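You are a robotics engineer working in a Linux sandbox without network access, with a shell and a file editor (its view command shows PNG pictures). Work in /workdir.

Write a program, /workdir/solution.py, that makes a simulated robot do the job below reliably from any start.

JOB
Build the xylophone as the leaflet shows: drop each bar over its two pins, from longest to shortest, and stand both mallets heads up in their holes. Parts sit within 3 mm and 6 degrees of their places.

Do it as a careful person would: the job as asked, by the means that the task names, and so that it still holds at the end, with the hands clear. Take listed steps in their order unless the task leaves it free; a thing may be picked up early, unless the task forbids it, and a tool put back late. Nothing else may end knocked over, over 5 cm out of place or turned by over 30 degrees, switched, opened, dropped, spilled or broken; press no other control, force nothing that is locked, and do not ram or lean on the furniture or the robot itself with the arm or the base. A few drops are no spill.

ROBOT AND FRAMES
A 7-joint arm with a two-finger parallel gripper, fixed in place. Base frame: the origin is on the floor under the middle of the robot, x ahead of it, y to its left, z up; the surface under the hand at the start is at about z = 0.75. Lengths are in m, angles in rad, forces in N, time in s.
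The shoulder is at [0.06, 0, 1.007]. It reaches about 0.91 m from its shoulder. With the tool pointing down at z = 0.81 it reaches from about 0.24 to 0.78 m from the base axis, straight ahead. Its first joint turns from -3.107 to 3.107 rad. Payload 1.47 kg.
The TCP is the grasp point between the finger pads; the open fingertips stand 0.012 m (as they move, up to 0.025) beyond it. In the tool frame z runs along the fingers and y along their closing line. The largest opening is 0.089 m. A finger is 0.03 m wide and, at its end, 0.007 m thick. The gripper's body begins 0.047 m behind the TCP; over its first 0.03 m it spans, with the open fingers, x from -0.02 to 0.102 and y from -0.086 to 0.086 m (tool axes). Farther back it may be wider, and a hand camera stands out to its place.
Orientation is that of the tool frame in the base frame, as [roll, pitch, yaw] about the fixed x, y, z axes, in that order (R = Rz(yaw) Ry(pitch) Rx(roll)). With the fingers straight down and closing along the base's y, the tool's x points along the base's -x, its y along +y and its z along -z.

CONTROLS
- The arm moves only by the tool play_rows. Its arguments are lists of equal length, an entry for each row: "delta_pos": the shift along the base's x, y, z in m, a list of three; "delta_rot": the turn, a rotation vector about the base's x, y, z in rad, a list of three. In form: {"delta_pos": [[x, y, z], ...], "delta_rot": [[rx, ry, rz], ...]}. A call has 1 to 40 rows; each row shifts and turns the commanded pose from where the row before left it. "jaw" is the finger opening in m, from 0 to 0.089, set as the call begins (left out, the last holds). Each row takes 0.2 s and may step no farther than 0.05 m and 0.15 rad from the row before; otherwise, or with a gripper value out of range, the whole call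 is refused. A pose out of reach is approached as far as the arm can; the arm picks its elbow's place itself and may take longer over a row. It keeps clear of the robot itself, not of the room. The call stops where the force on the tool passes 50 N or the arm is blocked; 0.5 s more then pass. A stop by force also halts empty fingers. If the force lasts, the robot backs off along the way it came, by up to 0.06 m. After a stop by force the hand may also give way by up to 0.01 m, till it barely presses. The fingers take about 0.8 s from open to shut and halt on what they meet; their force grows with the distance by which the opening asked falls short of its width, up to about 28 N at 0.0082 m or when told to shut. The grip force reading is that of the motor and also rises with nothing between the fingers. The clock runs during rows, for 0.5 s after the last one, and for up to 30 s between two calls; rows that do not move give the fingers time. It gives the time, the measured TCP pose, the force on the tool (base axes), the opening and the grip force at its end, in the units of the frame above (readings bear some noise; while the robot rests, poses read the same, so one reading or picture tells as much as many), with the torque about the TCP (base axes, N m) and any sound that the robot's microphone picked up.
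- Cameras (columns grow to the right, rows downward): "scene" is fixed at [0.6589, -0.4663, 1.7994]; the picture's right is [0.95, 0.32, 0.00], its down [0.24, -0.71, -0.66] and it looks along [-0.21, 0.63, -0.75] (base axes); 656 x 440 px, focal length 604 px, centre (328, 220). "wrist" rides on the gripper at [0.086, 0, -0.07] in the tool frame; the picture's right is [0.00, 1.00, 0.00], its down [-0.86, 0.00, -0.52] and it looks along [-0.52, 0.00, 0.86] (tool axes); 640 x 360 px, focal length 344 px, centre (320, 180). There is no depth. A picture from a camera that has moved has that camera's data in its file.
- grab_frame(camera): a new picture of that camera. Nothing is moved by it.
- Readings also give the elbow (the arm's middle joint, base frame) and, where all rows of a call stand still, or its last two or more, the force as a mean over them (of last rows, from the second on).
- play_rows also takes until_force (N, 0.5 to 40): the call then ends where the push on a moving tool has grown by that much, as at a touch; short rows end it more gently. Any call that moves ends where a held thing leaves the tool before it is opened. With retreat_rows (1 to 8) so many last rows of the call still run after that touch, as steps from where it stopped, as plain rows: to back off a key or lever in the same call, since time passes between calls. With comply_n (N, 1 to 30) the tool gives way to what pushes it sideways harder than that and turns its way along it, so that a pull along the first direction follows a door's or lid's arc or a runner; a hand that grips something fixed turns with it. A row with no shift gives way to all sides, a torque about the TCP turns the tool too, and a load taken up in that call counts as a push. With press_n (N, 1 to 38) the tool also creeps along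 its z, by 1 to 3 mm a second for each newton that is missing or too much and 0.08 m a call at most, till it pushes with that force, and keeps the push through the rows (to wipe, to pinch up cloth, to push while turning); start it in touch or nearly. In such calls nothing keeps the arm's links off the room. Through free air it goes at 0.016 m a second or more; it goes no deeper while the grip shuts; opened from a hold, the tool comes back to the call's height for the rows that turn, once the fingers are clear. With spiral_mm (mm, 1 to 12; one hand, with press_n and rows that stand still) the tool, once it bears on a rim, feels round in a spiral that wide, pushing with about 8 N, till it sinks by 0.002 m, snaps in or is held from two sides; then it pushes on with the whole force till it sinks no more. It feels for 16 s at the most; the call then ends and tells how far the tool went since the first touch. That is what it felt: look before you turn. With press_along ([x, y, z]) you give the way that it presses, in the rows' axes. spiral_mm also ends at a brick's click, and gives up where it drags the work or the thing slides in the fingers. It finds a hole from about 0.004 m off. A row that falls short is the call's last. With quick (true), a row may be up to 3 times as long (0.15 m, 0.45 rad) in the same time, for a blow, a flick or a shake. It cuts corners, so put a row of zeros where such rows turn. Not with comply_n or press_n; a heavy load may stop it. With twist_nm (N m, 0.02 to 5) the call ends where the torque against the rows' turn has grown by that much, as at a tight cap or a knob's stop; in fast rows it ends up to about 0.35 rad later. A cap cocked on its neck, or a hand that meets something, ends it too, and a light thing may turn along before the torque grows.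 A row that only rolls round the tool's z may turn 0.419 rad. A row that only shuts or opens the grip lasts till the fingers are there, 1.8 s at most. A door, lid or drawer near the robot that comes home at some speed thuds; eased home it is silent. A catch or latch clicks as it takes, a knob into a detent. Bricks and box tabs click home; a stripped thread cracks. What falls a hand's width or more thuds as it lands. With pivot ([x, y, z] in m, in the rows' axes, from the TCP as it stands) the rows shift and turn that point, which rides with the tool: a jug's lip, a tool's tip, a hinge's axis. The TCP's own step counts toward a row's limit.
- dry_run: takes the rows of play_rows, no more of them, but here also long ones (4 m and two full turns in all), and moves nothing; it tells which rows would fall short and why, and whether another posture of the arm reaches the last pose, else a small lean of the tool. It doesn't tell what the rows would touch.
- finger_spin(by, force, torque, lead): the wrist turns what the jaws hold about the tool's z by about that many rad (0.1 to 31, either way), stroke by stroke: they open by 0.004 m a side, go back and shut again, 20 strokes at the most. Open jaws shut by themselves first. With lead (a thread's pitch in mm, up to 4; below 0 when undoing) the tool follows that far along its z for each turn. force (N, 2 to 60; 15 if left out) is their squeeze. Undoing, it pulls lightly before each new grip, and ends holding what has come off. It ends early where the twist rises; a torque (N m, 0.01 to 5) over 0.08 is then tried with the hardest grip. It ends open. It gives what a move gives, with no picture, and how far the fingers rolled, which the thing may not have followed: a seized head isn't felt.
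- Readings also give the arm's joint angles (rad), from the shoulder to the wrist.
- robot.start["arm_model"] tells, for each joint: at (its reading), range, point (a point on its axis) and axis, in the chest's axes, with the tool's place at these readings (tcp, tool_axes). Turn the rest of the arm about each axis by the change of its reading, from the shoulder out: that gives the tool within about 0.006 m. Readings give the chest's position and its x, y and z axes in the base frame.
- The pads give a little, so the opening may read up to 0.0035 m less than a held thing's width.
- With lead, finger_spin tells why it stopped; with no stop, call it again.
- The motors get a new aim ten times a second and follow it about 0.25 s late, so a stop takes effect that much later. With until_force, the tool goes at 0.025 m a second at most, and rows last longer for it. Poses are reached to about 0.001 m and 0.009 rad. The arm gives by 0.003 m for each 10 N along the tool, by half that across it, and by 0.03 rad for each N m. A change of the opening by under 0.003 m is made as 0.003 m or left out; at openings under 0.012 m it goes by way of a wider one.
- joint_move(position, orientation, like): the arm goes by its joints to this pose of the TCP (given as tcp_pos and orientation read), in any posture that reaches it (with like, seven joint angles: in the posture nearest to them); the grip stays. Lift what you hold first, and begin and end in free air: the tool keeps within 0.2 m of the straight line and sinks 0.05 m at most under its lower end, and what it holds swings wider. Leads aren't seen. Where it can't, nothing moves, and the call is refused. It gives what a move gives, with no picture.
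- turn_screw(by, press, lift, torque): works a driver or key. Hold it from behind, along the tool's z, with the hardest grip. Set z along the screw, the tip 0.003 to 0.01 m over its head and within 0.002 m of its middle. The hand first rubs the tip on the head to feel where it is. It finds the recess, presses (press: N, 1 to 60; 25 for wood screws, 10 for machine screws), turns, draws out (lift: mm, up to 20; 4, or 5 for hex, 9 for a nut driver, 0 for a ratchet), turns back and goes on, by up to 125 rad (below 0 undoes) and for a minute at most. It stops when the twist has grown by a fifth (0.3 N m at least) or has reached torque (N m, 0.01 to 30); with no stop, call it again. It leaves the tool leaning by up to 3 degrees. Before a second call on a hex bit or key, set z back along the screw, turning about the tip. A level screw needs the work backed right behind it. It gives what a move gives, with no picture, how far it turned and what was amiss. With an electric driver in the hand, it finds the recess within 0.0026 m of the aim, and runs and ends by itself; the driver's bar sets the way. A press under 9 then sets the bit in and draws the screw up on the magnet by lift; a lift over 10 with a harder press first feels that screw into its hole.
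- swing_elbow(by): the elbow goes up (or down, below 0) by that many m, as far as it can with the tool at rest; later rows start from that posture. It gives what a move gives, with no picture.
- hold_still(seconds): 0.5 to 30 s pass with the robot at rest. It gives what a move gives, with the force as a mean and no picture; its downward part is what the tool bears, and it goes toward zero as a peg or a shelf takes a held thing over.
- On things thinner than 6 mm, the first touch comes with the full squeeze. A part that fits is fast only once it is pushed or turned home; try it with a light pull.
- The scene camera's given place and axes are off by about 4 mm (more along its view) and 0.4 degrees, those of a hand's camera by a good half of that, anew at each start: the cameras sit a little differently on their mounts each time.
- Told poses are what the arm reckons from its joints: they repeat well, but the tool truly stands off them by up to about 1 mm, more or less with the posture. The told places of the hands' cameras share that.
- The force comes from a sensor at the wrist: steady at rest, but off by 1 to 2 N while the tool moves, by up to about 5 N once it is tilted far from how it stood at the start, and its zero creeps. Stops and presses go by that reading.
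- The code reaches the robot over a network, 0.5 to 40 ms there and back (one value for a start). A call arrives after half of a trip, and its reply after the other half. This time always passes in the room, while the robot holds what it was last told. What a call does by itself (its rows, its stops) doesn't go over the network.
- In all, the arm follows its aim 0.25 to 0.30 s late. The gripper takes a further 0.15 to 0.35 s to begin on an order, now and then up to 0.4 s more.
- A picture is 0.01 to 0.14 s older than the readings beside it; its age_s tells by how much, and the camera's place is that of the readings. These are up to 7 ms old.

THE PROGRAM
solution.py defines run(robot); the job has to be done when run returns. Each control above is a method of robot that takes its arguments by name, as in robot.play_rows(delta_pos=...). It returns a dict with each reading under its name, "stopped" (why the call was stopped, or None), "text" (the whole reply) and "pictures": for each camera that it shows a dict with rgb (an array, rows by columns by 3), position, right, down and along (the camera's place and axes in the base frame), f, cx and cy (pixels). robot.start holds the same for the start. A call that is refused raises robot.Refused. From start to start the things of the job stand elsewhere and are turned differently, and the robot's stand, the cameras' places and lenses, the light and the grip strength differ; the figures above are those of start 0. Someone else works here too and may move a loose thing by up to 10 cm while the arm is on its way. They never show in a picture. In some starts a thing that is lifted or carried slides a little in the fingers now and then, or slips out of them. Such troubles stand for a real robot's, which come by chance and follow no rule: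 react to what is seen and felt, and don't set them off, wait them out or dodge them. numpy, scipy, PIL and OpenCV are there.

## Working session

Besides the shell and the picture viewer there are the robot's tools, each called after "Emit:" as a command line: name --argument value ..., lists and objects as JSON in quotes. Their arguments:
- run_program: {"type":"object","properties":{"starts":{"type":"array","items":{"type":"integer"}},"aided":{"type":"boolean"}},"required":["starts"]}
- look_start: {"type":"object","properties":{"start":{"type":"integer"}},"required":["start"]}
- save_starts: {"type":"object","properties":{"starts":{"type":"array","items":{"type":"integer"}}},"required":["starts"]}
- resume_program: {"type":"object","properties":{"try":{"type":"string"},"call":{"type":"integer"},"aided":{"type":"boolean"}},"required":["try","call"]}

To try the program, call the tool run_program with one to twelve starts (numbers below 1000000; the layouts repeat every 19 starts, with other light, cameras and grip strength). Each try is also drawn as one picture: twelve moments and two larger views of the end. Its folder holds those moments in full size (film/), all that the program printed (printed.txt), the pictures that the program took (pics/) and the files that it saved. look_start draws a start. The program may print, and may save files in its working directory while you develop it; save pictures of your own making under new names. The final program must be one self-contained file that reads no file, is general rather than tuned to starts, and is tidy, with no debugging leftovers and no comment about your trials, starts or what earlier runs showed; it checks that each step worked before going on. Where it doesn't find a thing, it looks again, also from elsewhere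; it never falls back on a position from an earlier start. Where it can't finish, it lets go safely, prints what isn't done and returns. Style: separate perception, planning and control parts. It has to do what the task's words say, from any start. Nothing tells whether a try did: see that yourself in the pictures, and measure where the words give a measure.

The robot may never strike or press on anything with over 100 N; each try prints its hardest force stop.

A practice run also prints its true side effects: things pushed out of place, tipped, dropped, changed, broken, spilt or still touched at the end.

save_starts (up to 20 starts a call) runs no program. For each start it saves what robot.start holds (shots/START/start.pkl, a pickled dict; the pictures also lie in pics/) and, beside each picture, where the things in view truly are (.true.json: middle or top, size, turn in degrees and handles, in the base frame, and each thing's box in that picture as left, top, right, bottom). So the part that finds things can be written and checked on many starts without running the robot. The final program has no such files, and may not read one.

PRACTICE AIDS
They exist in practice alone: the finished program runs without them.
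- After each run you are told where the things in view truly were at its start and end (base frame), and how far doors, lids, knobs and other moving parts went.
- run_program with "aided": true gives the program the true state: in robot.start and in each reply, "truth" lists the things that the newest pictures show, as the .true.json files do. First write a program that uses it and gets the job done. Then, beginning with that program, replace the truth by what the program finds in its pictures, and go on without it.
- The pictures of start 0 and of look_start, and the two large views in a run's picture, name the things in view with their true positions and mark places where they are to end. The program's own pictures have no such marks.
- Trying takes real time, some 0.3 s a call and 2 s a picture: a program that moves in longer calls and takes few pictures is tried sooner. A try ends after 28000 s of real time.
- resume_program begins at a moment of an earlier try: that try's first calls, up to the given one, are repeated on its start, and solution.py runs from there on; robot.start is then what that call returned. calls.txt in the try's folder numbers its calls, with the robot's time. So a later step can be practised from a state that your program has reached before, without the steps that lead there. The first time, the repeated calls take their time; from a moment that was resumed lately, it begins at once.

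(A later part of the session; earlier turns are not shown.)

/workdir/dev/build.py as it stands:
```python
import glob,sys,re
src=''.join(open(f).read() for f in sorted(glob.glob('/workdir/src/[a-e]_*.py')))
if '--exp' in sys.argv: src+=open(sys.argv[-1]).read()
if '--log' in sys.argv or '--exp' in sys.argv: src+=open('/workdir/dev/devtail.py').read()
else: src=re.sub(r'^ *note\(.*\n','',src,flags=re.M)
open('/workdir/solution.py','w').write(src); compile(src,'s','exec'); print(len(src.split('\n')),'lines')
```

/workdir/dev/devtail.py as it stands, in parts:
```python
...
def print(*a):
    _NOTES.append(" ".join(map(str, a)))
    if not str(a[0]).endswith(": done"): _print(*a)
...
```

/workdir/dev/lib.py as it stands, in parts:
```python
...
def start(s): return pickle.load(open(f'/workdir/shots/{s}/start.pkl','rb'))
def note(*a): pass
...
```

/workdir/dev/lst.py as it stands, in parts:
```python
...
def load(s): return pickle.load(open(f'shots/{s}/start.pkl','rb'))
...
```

Emit:
run_program --starts '[13,3,14,15,16,17,18]'

```text
start 13: the program ran to its end; ended at 548 s after 355 calls; force stops 0; side effects: none; picture: runs/015_start13/film.png
truly, at the start (base frame, m): xylophone frame middle [0.311, 0.467, 0.782], turned -158.0 degrees; red bar middle [0.114, 0.683, 0.771], turned -49.0 degrees; orange bar middle [0.534, 0.241, 0.771], turned -45.0 degrees; yellow bar middle [0.045, 0.763, 0.771], turned -49.0 degrees; green bar middle [0.66, 0.161, 0.756], turned -45.0 degrees; teal bar middle [0.148, 0.643, 0.771], turned -49.0 degrees; blue bar middle [0.558, 0.351, 0.764], turned -56.0 degrees; purple bar middle [0.079, 0.723, 0.771], turned -49.0 degrees; pink bar middle [0.571, 0.204, 0.771], turned -45.0 degrees; mallet middle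 [0.002, 0.625, 0.774], turned 41.0 degrees; mallet middle [0.464, 0.138, 0.774], turned 45.0 degrees; bar board middle [0.532, 0.203, 0.762], turned -45.0 degrees
truly, at the end (base frame, m): xylophone frame middle [0.311, 0.467, 0.782], turned -158.0 degrees; red bar middle [0.46, 0.527, 0.801], turned 22.0 degrees; orange bar middle [0.423, 0.512, 0.801], turned 22.0 degrees; yellow bar middle [0.386, 0.497, 0.801], turned 22.0 degrees; green bar middle [0.348, 0.482, 0.801], turned 22.0 degrees; teal bar middle [0.312, 0.466, 0.801], turned 21.0 degrees; blue bar middle [0.273, 0.452, 0.801], turned 23.0 degrees; purple bar middle [0.237, 0.437, 0.801], turned 23.0 degrees; pink bar middle [0.2, 0.421, 0.801], turned 21.0 degrees; mallet middle [0.14, 0.425, 0.847], turned -167.0 degrees; mallet middle [0.16, 0.377, 0.847], turned -67.0 degrees
truly, parts that move: synthesizer tune knob turns from 0 (shut) to 270 (open) degrees: 135 at the start, 135 to 135 on the way, 135 at the end
The xylophone is built.

start 3: the program ran to its end; ended at 644 s after 380 calls; force stops 0; side effects: none; picture: runs/015_start3/film.png
truly, at the start (base frame, m): xylophone frame middle [0.055, 0.46, 0.782], turned 88.0 degrees; red bar middle [-0.252, 0.451, 0.771], turned -2.0 degrees; orange bar middle [0.336, 0.437, 0.771], turned 15.0 degrees; yellow bar middle [-0.358, 0.455, 0.771], turned -2.0 degrees; green bar middle [0.438, 0.464, 0.771], turned 15.0 degrees; teal bar middle [-0.199, 0.449, 0.771], turned -2.0 degrees; blue bar middle [0.284, 0.423, 0.771], turned 15.0 degrees; purple bar middle [-0.305, 0.453, 0.771], turned -2.0 degrees; pink bar middle [0.387, 0.45, 0.771], turned 15.0 degrees; mallet middle [-0.286, 0.33, 0.774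], turned 88.0 degrees; mallet middle [0.39, 0.324, 0.774], turned 105.0 degrees; bar board middle [0.369, 0.416, 0.762], turned 15.0 degrees; red plug middle [0.541, 0.561, 0.757], turned 180.0 degrees
truly, at the end (base frame, m): xylophone frame middle [0.055, 0.46, 0.782], turned 88.0 degrees; red bar middle [0.048, 0.299, 0.801], turned 87.0 degrees; orange bar middle [0.051, 0.34, 0.801], turned 88.0 degrees; yellow bar middle [0.052, 0.38, 0.801], turned 87.0 degrees; green bar middle [0.054, 0.42, 0.801], turned 88.0 degrees; teal bar middle [0.055, 0.459, 0.801], turned 87.0 degrees; blue bar middle [0.058, 0.5, 0.801], turned 87.0 degrees; purple bar middle [0.058, 0.54, 0.801], turned 88.0 degrees; pink bar middle [0.06, 0.58, 0.801], turned 88.0 degrees; mallet middle [0.088, 0.634, 0.847], turned -51.0 degrees; mallet middle [0.036, 0.635, 0.847], turned -31.0 degrees; xylophone leaflet middle [0.1, 0.856, 0.883], turned -1.0 degrees; bar board middle [0.369, 0.416, 0.762], turned 15.0 degrees
The xylophone is built.

start 14: the program ran to its end; ended at 551 s after 348 calls; force stops 0; side effects: none; picture: runs/015_start14/film.png
truly, at the start (base frame, m): xylophone frame middle [0.398, 0.396, 0.782], turned -49.0 degrees; red bar middle [0.181, 0.612, 0.771], turned -42.0 degrees; orange bar middle [0.607, 0.173, 0.771], turned -44.0 degrees; yellow bar middle [0.101, 0.683, 0.771], turned -42.0 degrees; green bar middle [0.706, 0.111, 0.771], turned 146.0 degrees; teal bar middle [0.22, 0.577, 0.771], turned -42.0 degrees; blue bar middle [0.569, 0.21, 0.771], turned -44.0 degrees; purple bar middle [0.141, 0.648, 0.771], turned -42.0 degrees; pink bar middle [0.645, 0.136, 0.771], turned -44.0 degrees; mallet middle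 [0.077, 0.541, 0.774], turned 48.0 degrees; mallet middle [0.539, 0.068, 0.774], turned 46.0 degrees; bar board middle [0.142, 0.609, 0.762], turned -42.0 degrees
truly, at the end (base frame, m): xylophone frame middle [0.398, 0.396, 0.782], turned -49.0 degrees; orange bar middle [0.319, 0.486, 0.801], turned -49.0 degrees; yellow bar middle [0.345, 0.456, 0.801], turned -49.0 degrees; green bar middle [0.372, 0.426, 0.801], turned 130.0 degrees; teal bar middle [0.397, 0.397, 0.801], turned -49.0 degrees; blue bar middle [0.425, 0.365, 0.801], turned -49.0 degrees; purple bar middle [0.45, 0.336, 0.801], turned -50.0 degrees; pink bar middle [0.477, 0.306, 0.801], turned -48.0 degrees; mallet middle [0.493, 0.248, 0.847], turned -128.0 degrees; mallet middle [0.532, 0.283, 0.847], turned -97.0 degrees; bar board middle [0.606, 0.134, 0.762], turned -44.0 degrees; red plug middle [0.815, 0.121, 0.757], turned 135.0 degrees
The xylophone is built.

start 15: the program ran to its end; ended at 529 s after 343 calls; force stops 0; side effects: none; picture: runs/015_start15/film.png
truly, at the start (base frame, m): xylophone frame middle [0.478, 0.352, 0.782], turned -44.0 degrees; red bar middle [0.241, 0.534, 0.771], turned -45.0 degrees; orange bar middle [0.693, 0.126, 0.771], turned -42.0 degrees; yellow bar middle [0.167, 0.608, 0.771], turned -45.0 degrees; green bar middle [0.796, 0.052, 0.77], turned -66.0 degrees; teal bar middle [0.279, 0.496, 0.771], turned -45.0 degrees; blue bar middle [0.654, 0.162, 0.771], turned -42.0 degrees; purple bar middle [0.204, 0.571, 0.771], turned -45.0 degrees; pink bar middle [0.732, 0.091, 0.771], turned -42.0 degrees; mallet middle [0.134, 0.468, 0.774], turned 45.0 degrees; mallet middle [0.628, 0.02, 0.774], turned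 48.0 degrees
truly, at the end (base frame, m): xylophone frame middle [0.478, 0.352, 0.782], turned -44.0 degrees; red bar middle [0.363, 0.464, 0.801], turned -44.0 degrees; orange bar middle [0.392, 0.435, 0.801], turned -44.0 degrees; yellow bar middle [0.419, 0.408, 0.801], turned -44.0 degrees; green bar middle [0.448, 0.38, 0.801], turned -44.0 degrees; teal bar middle [0.477, 0.352, 0.801], turned -44.0 degrees; blue bar middle [0.506, 0.324, 0.801], turned -44.0 degrees; purple bar middle [0.535, 0.297, 0.801], turned -44.0 degrees; pink bar middle [0.563, 0.268, 0.801], turned -43.0 degrees; mallet middle [0.584, 0.213, 0.847], turned -133.0 degrees; mallet middle [0.621, 0.25, 0.847], turned -103.0 degrees; bar board middle [0.694, 0.088, 0.762], turned -42.0 degrees; red plug middle [0.886, 0.05, 0.757], turned 135.0 degrees
The xylophone is built.

start 16: the program ran to its end; ended at 553 s after 364 calls; force stops 0; side effects: none; picture: runs/015_start16/film.png
truly, at the start (base frame, m): xylophone frame middle [0.375, 0.289, 0.782], turned 175.0 degrees; red bar middle [0.179, 0.533, 0.771], turned -50.0 degrees; orange bar middle [0.608, 0.11, 0.771], turned -41.0 degrees; yellow bar middle [0.111, 0.614, 0.771], turned -50.0 degrees; green bar middle [0.688, 0.04, 0.771], turned -41.0 degrees; teal bar middle [0.212, 0.492, 0.771], turned -50.0 degrees; blue bar middle [0.568, 0.145, 0.771], turned -41.0 degrees; purple bar middle [0.145, 0.574, 0.771], turned -50.0 degrees; pink bar middle [0.648, 0.075, 0.771], turned -41.0 degrees; mallet middle [0.066, 0.477, 0.774], turned 40.0 degrees; mallet middle [0.545, 0.003, 0.774], turned 49.0 degrees; bar board middle [0.14, 0.535, 0.762], turned -50.0 degrees
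truly, at the end (base frame, m): xylophone frame middle [0.375, 0.289, 0.782], turned 175.0 degrees; red bar middle [0.534, 0.276, 0.801], turned -4.0 degrees; orange bar middle [0.495, 0.279, 0.801], turned -5.0 degrees; yellow bar middle [0.455, 0.284, 0.801], turned -5.0 degrees; green bar middle [0.414, 0.285, 0.801], turned -5.0 degrees; teal bar middle [0.376, 0.289, 0.801], turned -4.0 degrees; blue bar middle [0.335, 0.292, 0.801], turned -4.0 degrees; purple bar middle [0.296, 0.296, 0.801], turned -5.0 degrees; pink bar middle [0.255, 0.299, 0.801], turned -4.0 degrees; mallet middle [0.2, 0.277, 0.847], turned -62.0 degrees; mallet middle [0.203, 0.329, 0.847], turned 178.0 degrees; bar board middle [0.141, 0.536, 0.762], turned -50.0 degrees
The xylophone is built.

start 17: the program ran to its end; ended at 552 s after 357 calls; force stops 0; side effects: none; picture: runs/015_start17/film.png
truly, at the start (base frame, m): xylophone frame middle [0.495, 0.436, 0.782], turned -51.0 degrees; red bar middle [0.277, 0.64, 0.771], turned -45.0 degrees; orange bar middle [0.703, 0.212, 0.771], turned -45.0 degrees; yellow bar middle [0.202, 0.715, 0.771], turned -45.0 degrees; green bar middle [0.831, 0.147, 0.77], turned 105.0 degrees; teal bar middle [0.314, 0.602, 0.771], turned -45.0 degrees; blue bar middle [0.665, 0.249, 0.771], turned -45.0 degrees; purple bar middle [0.239, 0.677, 0.771], turned -45.0 degrees; pink bar middle [0.741, 0.174, 0.771], turned -45.0 degrees; mallet middle [0.169, 0.574, 0.774], turned 45.0 degrees; mallet middle [0.634, 0.108, 0.774], turned 45.0 degrees
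truly, at the end (base frame, m): xylophone frame middle [0.495, 0.436, 0.782], turned -51.0 degrees; red bar middle [0.395, 0.561, 0.801], turned -51.0 degrees; orange bar middle [0.419, 0.528, 0.801], turned -51.0 degrees; yellow bar middle [0.444, 0.498, 0.801], turned -51.0 degrees; green bar middle [0.47, 0.466, 0.801], turned 130.0 degrees; teal bar middle [0.495, 0.436, 0.801], turned -52.0 degrees; blue bar middle [0.52, 0.404, 0.801], turned -50.0 degrees; purple bar middle [0.545, 0.374, 0.801], turned -50.0 degrees; pink bar middle [0.57, 0.342, 0.801], turned -52.0 degrees; mallet middle [0.584, 0.284, 0.847], turned -130.0 degrees; mallet middle [0.625, 0.316, 0.847], turned -100.0 degrees; bar board middle [0.702, 0.173, 0.762], turned -45.0 degrees; red plug middle [0.914, 0.163, 0.757], turned 135.0 degrees
The xylophone is built.

start 18: the program ran to its end; ended at 570 s after 376 calls; force stops 0; side effects: none; picture: runs/015_start18/film.png
truly, at the start (base frame, m): xylophone frame middle [0.298, 0.3, 0.782], turned -25.0 degrees; red bar middle [0.135, 0.569, 0.771], turned -45.0 degrees; orange bar middle [0.589, 0.157, 0.771], turned -48.0 degrees; yellow bar middle [0.06, 0.644, 0.771], turned -45.0 degrees; green bar middle [0.66, 0.078, 0.771], turned -48.0 degrees; teal bar middle [0.173, 0.531, 0.771], turned -45.0 degrees; blue bar middle [0.553, 0.196, 0.771], turned -48.0 degrees; purple bar middle [0.098, 0.606, 0.771], turned -45.0 degrees; pink bar middle [0.624, 0.117, 0.771], turned -48.0 degrees; mallet middle [0.028, 0.503, 0.774], turned 45.0 degrees; mallet middle [0.514, 0.057, 0.774], turned 42.0 degrees
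truly, at the end (base frame, m): xylophone frame middle [0.298, 0.3, 0.782], turned -25.0 degrees; red bar middle [0.154, 0.368, 0.801], turned -24.0 degrees; orange bar middle [0.19, 0.351, 0.801], turned -26.0 degrees; yellow bar middle [0.227, 0.334, 0.801], turned -26.0 degrees; green bar middle [0.262, 0.317, 0.801], turned -25.0 degrees; teal bar middle [0.299, 0.299, 0.801], turned -25.0 degrees; blue bar middle [0.334, 0.283, 0.801], turned -25.0 degrees; purple bar middle [0.371, 0.265, 0.801], turned -25.0 degrees; pink bar middle [0.407, 0.248, 0.801], turned -24.0 degrees; mallet middle [0.444, 0.203, 0.847], turned -114.0 degrees; mallet middle [0.467, 0.249, 0.847], turned -95.0 degrees; bar board middle [0.586, 0.118, 0.762], turned -48.0 degrees; red plug middle [0.78, 0.085, 0.757], turned 135.0 degrees
purple bar: it slipped out of the fingers
The xylophone is built.
```

```bash
cd /workdir; for d in runs/015*; do echo "== $d"; grep -v "^   #" $d/notes.txt | grep -v ": done"; grep -c elbow $d/notes.txt; grep -n "refused\|touched\|lean " $d/notes.txt | cut -c1-150; done; grep -n -A14 "measure green" runs/015_start13/notes.txt | cut -c1-200
```

```text
== runs/015_start13
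The xylophone is built.
2
46:   #122/p35 touched [0.0002, -0.0, 0.0139]
49:   #128/p36 touched [0.0006, 0.0003, 0.0067]
156:   #343/p88 lean mm[0.7, 1.2, 0.2] deg[-0.0, -2.1, 0.2] all=0.86 head=1.00 shaft=0.81
157:   #343/p88 lean mm[0.6, -0.2, 0.9] deg[0.0, -0.7, -0.4] all=0.84 head=0.98 shaft=0.80
160:   #355/p90 lean mm[1.4, 0.2, 0.3] deg[0.0, 0.4, 0.0] all=0.86 head=1.00 shaft=0.81
161:   #355/p90 lean mm[1.3, -0.2, 0.7] deg[-0.0, 0.0, -0.1] all=0.88 head=1.00 shaft=0.84
== runs/015_start14
The xylophone is built.
0
152:   #348/p94 lean mm[0.5, 0.4, -0.1] deg[-0.0, -0.1, -0.2] all=0.90 head=0.98 shaft=0.87
153:   #348/p94 lean mm[0.2, -0.0, -0.4] deg[0.0, 0.0, -0.4] all=0.93 head=0.98 shaft=0.91
== runs/015_start15
The xylophone is built.
0
152:   #331/p87 lean mm[0.9, 0.5, 0.2] deg[0.0, -0.0, -0.1] all=0.66 head=0.81 shaft=0.60
153:   #331/p87 lean mm[0.4, 0.5, -0.5] deg[-0.0, 1.8, 1.9] all=0.84 head=0.96 shaft=0.81
156:   #343/p89 lean mm[1.6, 0.8, 0.6] deg[-0.0, -0.3, -0.0] all=0.69 head=0.83 shaft=0.64
157:   #343/p89 lean mm[1.3, 0.6, -0.5] deg[-0.0, 0.0, 0.0] all=0.90 head=0.94 shaft=0.89
== runs/015_start16
The xylophone is built.
2
111:   #278/p75 touched [0.0, 0.0, 0.0029]
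158:   #352/p93 lean mm[1.4, 0.5, -0.3] deg[-0.0, 2.1, 0.8] all=0.94 head=0.90 shaft=0.95
159:   #352/p93 lean mm[2.9, -0.2, 0.0] deg[0.0, -1.6, -0.2] all=0.91 head=0.92 shaft=0.90
162:   #364/p95 lean mm[2.2, 0.6, 0.2] deg[0.0, 0.1, -0.3] all=0.96 head=1.00 shaft=0.95
163:   #364/p95 lean mm[2.9, -0.0, 0.6] deg[0.0, -0.2, -0.4] all=0.92 head=0.90 shaft=0.93
== runs/015_start17
The xylophone is built.
0
153:   #357/p97 lean mm[1.2, 0.4, -0.2] deg[0.0, 0.2, -0.1] all=0.61 head=0.90 shaft=0.51
154:   #357/p97 lean mm[0.9, 0.1, 0.2] deg[0.0, 0.0, -0.1] all=0.90 head=0.98 shaft=0.87
== runs/015_start18
purple bar: it slipped out of the fingers
The xylophone is built.
1
163:   #376/p100 lean mm[0.7, 0.2, -0.5] deg[-0.0, 0.4, -0.3] all=0.78 head=1.00 shaft=0.71
164:   #376/p100 lean mm[0.3, 0.3, 0.5] deg[-0.0, -0.4, -0.4] all=0.86 head=0.96 shaft=0.83
== runs/015_start3
The xylophone is built.
15
165:   #368/p86 lean mm[0.5, -0.1, 0.1] deg[0.0, 0.0, -0.3] all=0.82 head=0.98 shaft=0.77
166:   #368/p86 lean mm[0.2, 1.2, 0.4] deg[-0.0, -2.1, 2.5] all=0.77 head=0.98 shaft=0.70
169:   #380/p88 lean mm[-0.2, 0.1, 0.2] deg[0.0, -0.1, -0.1] all=0.84 head=0.98 shaft=0.79
170:   #380/p88 lean mm[0.2, 0.7, 0.2] deg[0.0, 0.2, 0.2] all=0.78 head=1.00 shaft=0.70
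43:   #117/p34 measure green bar [0.6614, 0.1598, 0.7609] 0.8850 [0.6605 0.1604 0.7611 yaw -134.9 pitch -0.1 roll 3.0]
44-   #117/p34 grasp green bar [0.6605 0.1604 0.7611 yaw -134.9 pitch -0.1 roll 3.0] [45.1074, 0.1189, -0.0] 0.0400 [0.6548, 0.1547, 0.7751] 0.0110
45-   #120/p35 pre mm[0.4, 0.7, -0.0] deg[-0.1, -0.1, -0.0] all=1.00 end=1.00 hole=1.00 side=1.00
46-   #122/p35 touched [0.0002, -0.0, 0.0139]
47-   #123/p35 grasp green bar [0.6605 0.1604 0.7611 yaw -134.9 pitch -0.1 roll 3.0] [45.1074, 0.1189, -0.0] 0.0400 [0.6287, 0.1285, 0.775] 0.0110
48-   #126/p36 pre mm[0.3, 0.6, -0.1] deg[-0.0, 0.1, 0.0] all=1.00 end=1.00 hole=1.00 side=1.00
49-   #128/p36 touched [0.0006, 0.0003, 0.0067]
50-   #130/p36 gripped 0.0281 mm[-0.0, -0.3, 0.0] deg[-3.0, -0.0, -0.0]
51-   #131/p36 place [111.9533, 0.3327, 0.0199]
52-   #135/p37 held mm[0.4, 0.8, -3.0] deg[-0.0, -3.3, -0.1] all=1.00 end=1.00 hole=1.00 side=1.00
53-   #135/p37 track mm[-0.1, -0.1, 0.0] deg[-0.0, 0.0, -0.0] all=0.79 felt=0.71 pin=0.90
54-   #136/p37 lowered [-0.0003, -0.0001, 0.0006] 0.0006 [-0.4, 0.3, -0.2]
55-   #138/p38 down mm[0.1, -0.1, -0.4] deg[-0.0, -0.2, 0.0]
56-   #143/p39 track mm[0.6, 0.2, -0.1] deg[0.0, -0.0, 0.2] all=0.78 felt=0.74 pin=0.90 plate=0.73
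57-   #143/p39 in place green bar mm[-0.2, 0.6, -0.0] deg[-0.0, 0.1, -0.0] all=1.00 end=1.00 hole=1.00 side=1.00
```

```bash
cd /workdir; cat > dev/moved.py <<'EOF'
import glob,re,json,sys,os
import numpy as np
for d in sorted(glob.glob('/workdir/runs/'+sys.argv[1]+'*')):
    if not os.path.exists(d+'/notes.txt'): continue
    s=int(d.split('start')[1]); tr=json.load(open(f'/workdir/shots/{s%19}/pics/000_scene.true.json'))['things']
    T={t['name']:np.array(t['centre']) for t in tr}
    seen=set(); prev=''
    for l in open(d+'/notes.txt'):
        if not l.startswith('   #') and 'done' not in l: print(os.path.basename(d),l.strip())
        m=re.search(r'grasp (\w+ bar) \[(\S+) (\S+) (\S+) yaw (\S+) pitch (\S+) roll (\S+)\]',l)
        if m:
            p=np.array([float(m[i]) for i in (2,3,4)]); 
            if m[1] in T and np.linalg.norm((p-T[m[1]])[:2])>.006: print(os.path.basename(d),'   ',m[1],'first' if m[1] not in seen else 'again','off',np.round(p-T[m[1]],3),'pitch',m[6],'roll',m[7])
            seen.add(m[1])
        m=re.search(r'calibrated \[(\S+) (\S+)',l)
        if m and np.linalg.norm(np.array([float(m[1]),float(m[2])])-T['xylophone frame'][:2])>.004: print(os.path.basename(d),'frame off')
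EOF
python3 dev/moved.py 01[345]
```

```text
013_start1 The xylophone is built.
013_start10 The xylophone is built.
013_start2 mallet 2: it doesn't stand in its hole
013_start2 The xylophone is built.
013_start3 yellow bar: it slipped out of the fingers
013_start3     yellow bar again off [0.011 0.003 0.007] pitch -0.2 roll 0.8
013_start3 The xylophone is built.
013_start4 blue bar: it slipped out of the fingers
013_start4     blue bar again off [0.004 0.012 0.003] pitch -5.4 roll -5.9
013_start4 blue bar: it slipped out of the fingers
013_start4     blue bar again off [-0.02   0.026 -0.002] pitch -6.0 roll 1.4
013_start4 mallet 2: it has been moved
013_start4 mallet 2: a finger met something
013_start4 mallet 2: it has been moved
013_start4 mallet 2: it has been moved
013_start4 The xylophone is built.
013_start8 The xylophone is built.
014_start11 red bar: the arm fell short (out of reach)
014_start11 yellow bar: the arm fell short (out of reach)
014_start11 teal bar: the arm fell short (out of reach)
014_start11 pink bar: it slipped out of the fingers
014_start11     pink bar again off [-0.022  0.012  0.006] pitch -0.0 roll 0.9
014_start11 The xylophone is built.
014_start12 blue bar: it slipped out of the fingers
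014_start12     blue bar again off [ 0.064 -0.049  0.013] pitch 0.1 roll 35.3
014_start12 mallet 1: it doesn't stand in its hole
014_start12 The xylophone is built.
014_start13 yellow bar: it slipped out of the fingers
014_start13 green bar: a finger met something
014_start13 green bar: a finger met something
014_start13 green bar: a finger met something
014_start13 green bar: a finger met something
014_start13 green bar: a finger met something
014_start13 green bar: a finger met something
014_start3 red bar: it found no way there; nothing moved
014_start3     red bar again off [ 0.181  0.089 -0.009] pitch -0.1 roll 1.5
014_start3 yellow bar: it found no way there; nothing moved
014_start3     yellow bar again off [ 0.296 -0.01  -0.008] pitch 0.0 roll -0.2
014_start3 mallet 1: it found no way there; nothing moved
014_start3 putting down: it found no way there; nothing moved
014_start3 mallet 1: it found no way there; nothing moved
014_start3 putting down: it found no way there; nothing moved
014_start3 mallet 1: it found no way there; nothing moved
014_start3 The xylophone is built.
014_start4 mallet 2: it found no way there; nothing moved
014_start4 The xylophone is built.
014_start7 purple bar: it slipped out of the fingers
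014_start7     purple bar again off [ 0.07  -0.062  0.006] pitch -0.2 roll 0.6
014_start7 purple bar: it slipped out of the fingers
014_start7     purple bar again off [ 0.104 -0.106 -0.004] pitch 1.9 roll -11.3
014_start7 The xylophone is built.
014_start9 The xylophone is built.
015_start13 The xylophone is built.
015_start14 The xylophone is built.
015_start15 The xylophone is built.
015_start16 The xylophone is built.
015_start17 The xylophone is built.
015_start18 purple bar: it slipped out of the fingers
015_start18 The xylophone is built.
015_start3 The xylophone is built.
```

```bash
cd /workdir; cat dev/devtail.py; ls dev
```

```text
# ---- development only ----
import pickle as _pickle
_LOG = []
_NOTES = []
def _fmt(a):
    if isinstance(a, Pose):
        return f"[{a.t[0]:.4f} {a.t[1]:.4f} {a.t[2]:.4f} yaw {np.degrees(heading(a.R[:,0])):.1f} pitch {np.degrees(np.arcsin(a.R[2,0])):.1f} roll {np.degrees(np.arcsin(a.R[2,1])):.1f}]"
    if isinstance(a, dict):
        return " ".join(f"{k}={v:.2f}" for k, v in sorted(a.items()))
    if isinstance(a, (float, np.floating)):
        return f"{a:.4f}"
    if isinstance(a, np.ndarray) and a.shape == (6,):
        return "mm" + str(np.round(a[:3] * 1000, 1).tolist()) + " deg" + str(np.round(np.degrees(a[3:]), 1).tolist())
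    if isinstance(a, (np.ndarray, list, tuple)):
        return str(np.round(np.array(a, float), 4).tolist())
    return str(a)
def note(*a):
    _NOTES.append(" ".join([f"   #{len(_LOG)}/p{sum(e[0]=='grab_frame' for e in _LOG)}"] + [_fmt(x) for x in a]))
_print = print
def print(*a):
    _NOTES.append(" ".join(map(str, a)))
    if not str(a[0]).endswith(": done"): _print(*a)
class _Rec:
    def __init__(s, robot):
        s._r = robot; s.start = robot.start; s.Refused = robot.Refused
    def __getattr__(s, name):
        def call(**kw):
            try:
                r = getattr(s._r, name)(**kw)
            except s._r.Refused as e:
                _LOG.append((name, kw, str(e))); raise
            _LOG.append((name, kw, {k: ({c: {a: b for a, b in p.items() if a != "rgb"} for c, p in v.items()} if k == "pictures" else v) for k, v in r.items()}))
            odd = [l for l in r["text"].split("\n") if not l.startswith(("time_s", "tcp_pos", "orient", "contact_f", "torque", "grip_w", "grasp_f", "joint ang", "elbow", "joints allow", "chest", "mean force", "taken")) and "changed by as much" not in l]
            if odd: note("ROBOT", " | ".join(odd)[:260], r.get("joint angles"))
            return r
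        return call
_run = run
def run(robot):
    try:
        _run(_Rec(robot))
    finally:
        open("notes.txt", "w").write("\n".join(_NOTES) + "\n")
        _pickle.dump((robot.start, _LOG), open("log.pkl", "wb"))
build.py
col.py
d0.npy
d1.npy
devtail.py
ed.py
jm.py
lib.py
lst.py
m1.png
m2.png
me0.pkl
meas.py
meas2.py
meas3.py
meas4.py
mock.py
mont.py
moved.py
o1.txt
sheet.py
sheet_scene_0.png
sheet_scene_12.png
sheet_scene_18.png
sheet_scene_6.png
sheet_wrist_0.png
sheet_wrist_12.png
sheet_wrist_18.png
sheet_wrist_6.png
showlog.py
t1.py
t2.py
t2m.py
t3.py
t4.py
t5.py
t6.py
t7.py
t8.py
t9.py
t_swing.py
t_swing2.py
x1.py
x2.py
```

```bash
cd /workdir; cat > dev/x_chaos.py <<'EOF'


# ---- experiment: drops at random moments of a carry ----
class _Chaos:
    def __init__(s, robot):
        s._r = robot; s.start = robot.start; s.Refused = robot.Refused; s.last = robot.start
        s.g = np.random.default_rng(int(abs(np.sum(robot.start["pictures"]["scene"]["position"])) * 1e6)); s.drops = 0; s.shut = False; s.streak = 0
    def __getattr__(s, name): return getattr(s._r, name)
    def play_rows(s, **kw):
        if "jaw" in kw: s.shut = kw["jaw"] == 0
        rows = len(kw["delta_pos"]); w = s.last["grip_width"]
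        if s.shut and w > .008 and rows >= 8 and "until_force" not in kw and "jaw" not in kw and np.linalg.norm(np.sum(kw["delta_pos"], 0)) > .1:
            if s.streak < 2 and s.g.random() < (.45 if w > .02 else .6):
                s.streak += 1
                k = int(s.g.integers(1, rows - 2))
                r = s._r.play_rows(delta_pos=kw["delta_pos"][:k], delta_rot=kw["delta_rot"][:k])
                note("CHAOS drop", k, rows, r["tcp_pos"])
                s._r.play_rows(delta_pos=kw["delta_pos"][k:], delta_rot=kw["delta_rot"][k:], jaw=w + .012)
                s.last = s._r.play_rows(delta_pos=[[0, 0, 0]], delta_rot=[[0, 0, 0]], jaw=0.0)
                return s.last
            s.streak = 0
        s.last = s._r.play_rows(**kw)
        return s.last
_run0 = run
def run(robot): _run0(_Chaos(robot))
EOF
python3 dev/build.py --exp dev/x_chaos.py
```

```text
2020 lines
```

Emit:
run_program --starts '[0,5,6,7,9,14]'

```text
start 0: the program ran to its end; ended at 1967 s after 1073 calls; force stops 0; side effects: mallet on the floor; picture: runs/016_start0/film.png
truly, at the start (base frame, m): xylophone frame middle [0.311, 0.376, 0.782], turned -72.0 degrees; red bar middle [0.151, 0.646, 0.771], turned -49.0 degrees; orange bar middle [0.569, 0.206, 0.771], turned -45.0 degrees; yellow bar middle [0.081, 0.726, 0.771], turned -49.0 degrees; green bar middle [0.644, 0.131, 0.771], turned -45.0 degrees; teal bar middle [0.186, 0.606, 0.771], turned -49.0 degrees; blue bar middle [0.532, 0.244, 0.771], turned -45.0 degrees; purple bar middle [0.116, 0.686, 0.771], turned -49.0 degrees; pink bar middle [0.606, 0.169, 0.771], turned -45.0 degrees; mallet middle [0.039, 0.587, 0.774], turned 41.0 degrees; mallet middle [0.499, 0.103, 0.774], turned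 45.0 degrees; bar board middle [0.112, 0.647, 0.762], turned -49.0 degrees
truly, at the end (base frame, m): xylophone frame middle [0.311, 0.376, 0.782], turned -72.0 degrees; red bar middle [0.263, 0.529, 0.801], turned -73.0 degrees; orange bar middle [0.275, 0.49, 0.801], turned -72.0 degrees; yellow bar middle [0.287, 0.452, 0.801], turned -72.0 degrees; green bar middle [0.299, 0.415, 0.801], turned -72.0 degrees; teal bar middle [0.311, 0.376, 0.801], turned -71.0 degrees; blue bar middle [0.323, 0.338, 0.801], turned -73.0 degrees; purple bar middle [0.336, 0.3, 0.801], turned -70.0 degrees; pink bar middle [0.348, 0.263, 0.801], turned -72.0 degrees; mallet middle [0.39, 0.218, 0.847], turned -40.0 degrees; mallet middle [0.293, 0.007, 0.009], turned 136.0 degrees
truly, parts that move: synthesizer tune knob turns from 0 (shut) to 270 (open) degrees: 135 at the start, 135 to 135 on the way, 135 at the end
teal bar: it slipped out of the fingers
pink bar: it slipped out of the fingers
pink bar: it slipped out of the fingers
mallet 2: it slipped out of the fingers
mallet 2: it slipped out of the fingers
mallet 2: it has to be laid down and taken anew
putting down: it slipped out of the fingers
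mallet 1: it isn't to be seen
mallet 1: it isn't to be seen
mallet 1: it isn't to be seen
mallet 1: it isn't to be seen
mallet 1: it isn't to be seen
mallet 1: it isn't to be seen
Not done: mallet 1

start 5: the program ran to its end; ended at 2092 s after 1725 calls; force stops 0; side effects: none; picture: runs/016_start5/film.png
truly, at the start (base frame, m): xylophone frame middle [0.387, 0.457, 0.782], turned 95.0 degrees; red bar middle [0.182, 0.684, 0.771], turned -43.0 degrees; orange bar middle [0.626, 0.257, 0.771], turned -52.0 degrees; yellow bar middle [0.105, 0.756, 0.771], turned -43.0 degrees; green bar middle [0.691, 0.174, 0.771], turned -52.0 degrees; teal bar middle [0.221, 0.647, 0.771], turned -43.0 degrees; blue bar middle [0.594, 0.3, 0.771], turned -52.0 degrees; purple bar middle [0.144, 0.72, 0.771], turned -43.0 degrees; pink bar middle [0.659, 0.216, 0.771], turned -52.0 degrees; mallet middle [0.077, 0.615, 0.774], turned 47.0 degrees; mallet middle [0.544, 0.164, 0.774], turned 38.0 degrees
truly, at the end (base frame, m): xylophone frame middle [0.387, 0.457, 0.782], turned 95.0 degrees; red bar middle [0.4, 0.297, 0.801], turned -87.0 degrees; orange bar middle [0.472, 0.344, 0.798], turned 93.0 degrees; yellow bar middle [0.105, 0.756, 0.771], turned -43.0 degrees; green bar middle [0.691, 0.174, 0.771], turned -52.0 degrees; teal bar middle [0.221, 0.647, 0.771], turned -43.0 degrees; blue bar middle [0.593, 0.3, 0.771], turned -50.0 degrees; purple bar middle [0.144, 0.72, 0.771], turned -43.0 degrees; pink bar middle [0.659, 0.216, 0.771], turned -52.0 degrees; mallet middle [0.077, 0.615, 0.774], turned 47.0 degrees; mallet middle [0.544, 0.164, 0.774], turned 38.0 degrees
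red bar: it slipped out of the fingers
orange bar: it slipped out of the fingers
orange bar: it slipped out of the fingers
orange bar: it isn't to be seen
orange bar: it isn't to be seen
orange bar: it isn't to be seen
orange bar: it isn't to be seen
Not done: orange bar, yellow bar, green bar, teal bar, blue bar, purple bar, pink bar, mallet 1, mallet 2

start 6: the program ran to its end; ended at 854 s after 556 calls; force stops 0; side effects: mallet on the floor; picture: runs/016_start6/film.png
truly, at the start (base frame, m): xylophone frame middle [0.4, 0.344, 0.782], turned -42.0 degrees; red bar middle [0.241, 0.604, 0.771], turned -45.0 degrees; orange bar middle [0.675, 0.171, 0.771], turned -45.0 degrees; yellow bar middle [0.167, 0.679, 0.771], turned -45.0 degrees; green bar middle [0.75, 0.096, 0.771], turned -45.0 degrees; teal bar middle [0.279, 0.567, 0.771], turned -45.0 degrees; blue bar middle [0.649, 0.266, 0.763], turned -44.0 degrees; purple bar middle [0.204, 0.642, 0.771], turned -45.0 degrees; pink bar middle [0.712, 0.133, 0.771], turned -45.0 degrees; mallet middle [0.134, 0.539, 0.774], turned 45.0 degrees; mallet middle [0.605, 0.068, 0.774], turned 45.0 degrees; bar board middle [0.674, 0.132, 0.762], turned -45.0 degrees
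truly, at the end (base frame, m): xylophone frame middle [0.397, 0.341, 0.782], turned -42.0 degrees; red bar middle [0.278, 0.445, 0.812], turned -45.0 degrees; orange bar middle [0.307, 0.421, 0.801], turned -42.0 degrees; yellow bar middle [0.337, 0.395, 0.801], turned -41.0 degrees; green bar middle [0.367, 0.367, 0.801], turned -41.0 degrees; teal bar middle [0.396, 0.341, 0.801], turned -42.0 degrees; blue bar middle [0.427, 0.315, 0.801], turned 140.0 degrees; purple bar middle [0.456, 0.288, 0.801], turned 137.0 degrees; pink bar middle [0.487, 0.261, 0.801], turned -41.0 degrees; mallet middle [0.465, 0.5, 0.759], turned 27.0 degrees; mallet middle [0.516, 0.217, 0.009], turned 166.0 degrees; bar board middle [0.675, 0.133, 0.762], turned -45.0 degrees; xylophone leaflet middle [0.737, 0.624, 0.883], turned -45.0 degrees; bar board middle [0.203, 0.603, 0.762], turned -45.0 degrees; red plug middle [0.886, 0.121, 0.757], turned 135.0 degrees; orange t-shirt middle [0.4, 0.78, 0.784], its own corners (two of the hem, then the upper outer ends) [[0.453, 0.84, 0.751], [0.412, 0.781, 0.751], [0.295, 0.809, 0.751], [0.481, 0.775, 0.751]], the middle of its top edge [0.335, 0.732, 0.76], 17% lying open
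truly, parts that move: synthesizer tune knob turns from 0 (shut) to 270 (open) degrees: 135 at the start, 135 to 135 on the way, 135 at the end
yellow bar: it slipped out of the fingers
blue bar: it slipped out of the fingers
purple bar: it slipped out of the fingers
purple bar: it slipped out of the fingers
mallet 2: it slipped out of the fingers
mallet 2: it slipped out of the fingers
mallet 2: it has to be laid down and taken anew
mallet 2: it slipped out of the fingers
mallet 2: it has to be laid down and taken anew
putting down: it slipped out of the fingers
mallet 2: it has to be laid down and taken anew
putting down: it slipped out of the fingers
Not done: mallet 1, mallet 2

start 7: the program ran to its end; ended at 1255 s after 764 calls; force stops 0; side effects: none; picture: runs/016_start7/film.png
truly, at the start (base frame, m): xylophone frame middle [0.397, 0.382, 0.782], turned -121.0 degrees; red bar middle [0.133, 0.597, 0.771], turned -38.0 degrees; orange bar middle [0.564, 0.198, 0.771], turned -53.0 degrees; yellow bar middle [0.049, 0.662, 0.771], turned -38.0 degrees; green bar middle [0.628, 0.113, 0.771], turned -53.0 degrees; teal bar middle [0.229, 0.54, 0.765], turned -138.0 degrees; blue bar middle [0.532, 0.248, 0.771], turned -62.0 degrees; purple bar middle [0.091, 0.63, 0.771], turned -38.0 degrees; pink bar middle [0.596, 0.155, 0.771], turned -53.0 degrees; mallet middle [0.035, 0.518, 0.774], turned 52.0 degrees; mallet middle [0.481, 0.104, 0.774], turned 37.0 degrees; bar board middle [0.095, 0.591, 0.762], turned -38.0 degrees
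truly, at the end (base frame, m): xylophone frame middle [0.397, 0.382, 0.782], turned -121.0 degrees; red bar middle [0.481, 0.52, 0.801], turned -121.0 degrees; orange bar middle [0.459, 0.484, 0.801], turned -122.0 degrees; yellow bar middle [0.438, 0.45, 0.801], turned -121.0 degrees; green bar middle [0.418, 0.417, 0.801], turned -121.0 degrees; teal bar middle [0.397, 0.383, 0.801], turned 58.0 degrees; blue bar middle [0.375, 0.349, 0.801], turned -122.0 degrees; purple bar middle [0.354, 0.314, 0.801], turned -122.0 degrees; pink bar middle [0.475, 0.315, 0.764], turned 121.0 degrees; mallet middle [0.035, 0.519, 0.774], turned 52.0 degrees; mallet middle [0.481, 0.104, 0.774], turned 37.0 degrees; green plug middle [0.838, 0.097, 0.757], turned 135.0 degrees; red plug middle [0.809, 0.126, 0.757], turned 135.0 degrees; green plug middle [0.868, 0.068, 0.757], turned 135.0 degrees; red plug middle [0.78, 0.156, 0.757], turned 135.0 degrees; bar board middle [0.557, 0.159, 0.762], turned -53.0 degrees
red bar: it slipped out of the fingers
green bar: it slipped out of the fingers
green bar: it slipped out of the fingers
pink bar: it slipped out of the fingers
pink bar: it isn't to be seen
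pink bar: it isn't to be seen
pink bar: it isn't to be seen
pink bar: it isn't to be seen
pink bar: it isn't to be seen
Not done: pink bar, mallet 1, mallet 2

start 9: the program ran to its end; ended at 2609 s after 2020 calls; force stops 0; side effects: none; picture: runs/016_start9/film.png
truly, at the start (base frame, m): xylophone frame middle [0.364, 0.43, 0.782], turned 44.0 degrees; red bar middle [0.147, 0.648, 0.771], turned -39.0 degrees; orange bar middle [0.569, 0.206, 0.771], turned -45.0 degrees; yellow bar middle [0.065, 0.716, 0.771], turned -39.0 degrees; green bar middle [0.644, 0.131, 0.771], turned -45.0 degrees; teal bar middle [0.188, 0.615, 0.771], turned -39.0 degrees; blue bar middle [0.54, 0.362, 0.76], turned 20.0 degrees; purple bar middle [0.106, 0.682, 0.771], turned -39.0 degrees; pink bar middle [0.606, 0.169, 0.771], turned -45.0 degrees; mallet middle [0.046, 0.573, 0.774], turned 51.0 degrees; mallet middle [0.499, 0.103, 0.774], turned 45.0 degrees
truly, at the end (base frame, m): xylophone frame middle [0.364, 0.43, 0.782], turned 44.0 degrees; red bar middle [0.249, 0.319, 0.801], turned 44.0 degrees; orange bar middle [0.453, 0.298, 0.764], turned 175.0 degrees; yellow bar middle [0.065, 0.716, 0.771], turned -39.0 degrees; green bar middle [0.644, 0.131, 0.771], turned -45.0 degrees; teal bar middle [0.188, 0.615, 0.771], turned -39.0 degrees; blue bar middle [0.54, 0.362, 0.76], turned 20.0 degrees; purple bar middle [0.106, 0.682, 0.771], turned -39.0 degrees; pink bar middle [0.606, 0.169, 0.771], turned -45.0 degrees; mallet middle [0.046, 0.573, 0.774], turned 51.0 degrees; mallet middle [0.499, 0.103, 0.774], turned 45.0 degrees
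orange bar: it slipped out of the fingers
orange bar: it isn't to be seen
orange bar: it isn't to be seen
orange bar: it isn't to be seen
orange bar: it isn't to be seen
orange bar: it isn't to be seen
Not done: orange bar, yellow bar, green bar, teal bar, blue bar, purple bar, pink bar, mallet 1, mallet 2

start 14: the program ran to its end; ended at 1888 s after 1069 calls; force stops 0; side effects: mallet on the floor; picture: runs/016_start14/film.png
truly, at the start (base frame, m): xylophone frame middle [0.398, 0.396, 0.782], turned -49.0 degrees; red bar middle [0.181, 0.612, 0.771], turned -42.0 degrees; orange bar middle [0.607, 0.173, 0.771], turned -44.0 degrees; yellow bar middle [0.101, 0.683, 0.771], turned -42.0 degrees; green bar middle [0.706, 0.111, 0.771], turned 146.0 degrees; teal bar middle [0.22, 0.577, 0.771], turned -42.0 degrees; blue bar middle [0.569, 0.21, 0.771], turned -44.0 degrees; purple bar middle [0.141, 0.648, 0.771], turned -42.0 degrees; pink bar middle [0.645, 0.136, 0.771], turned -44.0 degrees; mallet middle [0.077, 0.541, 0.774], turned 48.0 degrees; mallet middle [0.539, 0.068, 0.774], turned 46.0 degrees; bar board middle [0.142, 0.609, 0.762], turned -42.0 degrees
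truly, at the end (base frame, m): xylophone frame middle [0.398, 0.396, 0.782], turned -49.0 degrees; red bar middle [0.293, 0.517, 0.801], turned -49.0 degrees; orange bar middle [0.319, 0.487, 0.801], turned -49.0 degrees; yellow bar middle [0.347, 0.456, 0.801], turned 131.0 degrees; green bar middle [0.372, 0.426, 0.801], turned -49.0 degrees; teal bar middle [0.398, 0.396, 0.801], turned -49.0 degrees; blue bar middle [0.424, 0.366, 0.801], turned -50.0 degrees; purple bar middle [0.451, 0.335, 0.801], turned -49.0 degrees; pink bar middle [0.477, 0.306, 0.801], turned -49.0 degrees; mallet middle [-0.019, 0.314, 0.009], turned -73.0 degrees; mallet middle [0.532, 0.282, 0.847], turned -5.0 degrees; red plug middle [0.845, 0.091, 0.757], turned 135.0 degrees; red plug middle [0.815, 0.121, 0.757], turned 135.0 degrees; bar board middle [0.607, 0.134, 0.762], turned -44.0 degrees; green plug middle [0.874, 0.062, 0.757], turned 135.0 degrees; green plug middle [0.903, 0.032, 0.757], turned 135.0 degrees
truly, parts that move: synthesizer tune knob turns from 0 (shut) to 270 (open) degrees: 135 at the start, 135 to 135 on the way, 135 at the end; synthesizer speed knob turns from 0 (shut) to 270 (open) degrees: 135 at the start, 135 to 135 on the way, 135 at the end; synthesizer decay knob turns from 0 (shut) to 270 (open) degrees: 135 at the start, 135 to 135 on the way, 135 at the end; synthesizer level knob turns from 0 (shut) to 270 (open) degrees: 135 at the start, 135 to 135 on the way, 135 at the end
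yellow bar: it slipped out of the fingers
green bar: it slipped out of the fingers
purple bar: it slipped out of the fingers
mallet 2: it slipped out of the fingers
mallet 2: it slipped out of the fingers
mallet 1: it slipped out of the fingers
mallet 1: it isn't to be seen
mallet 1: it isn't to be seen
mallet 1: it isn't to be seen
mallet 1: it isn't to be seen
mallet 1: it isn't to be seen
Not done: mallet 1
```

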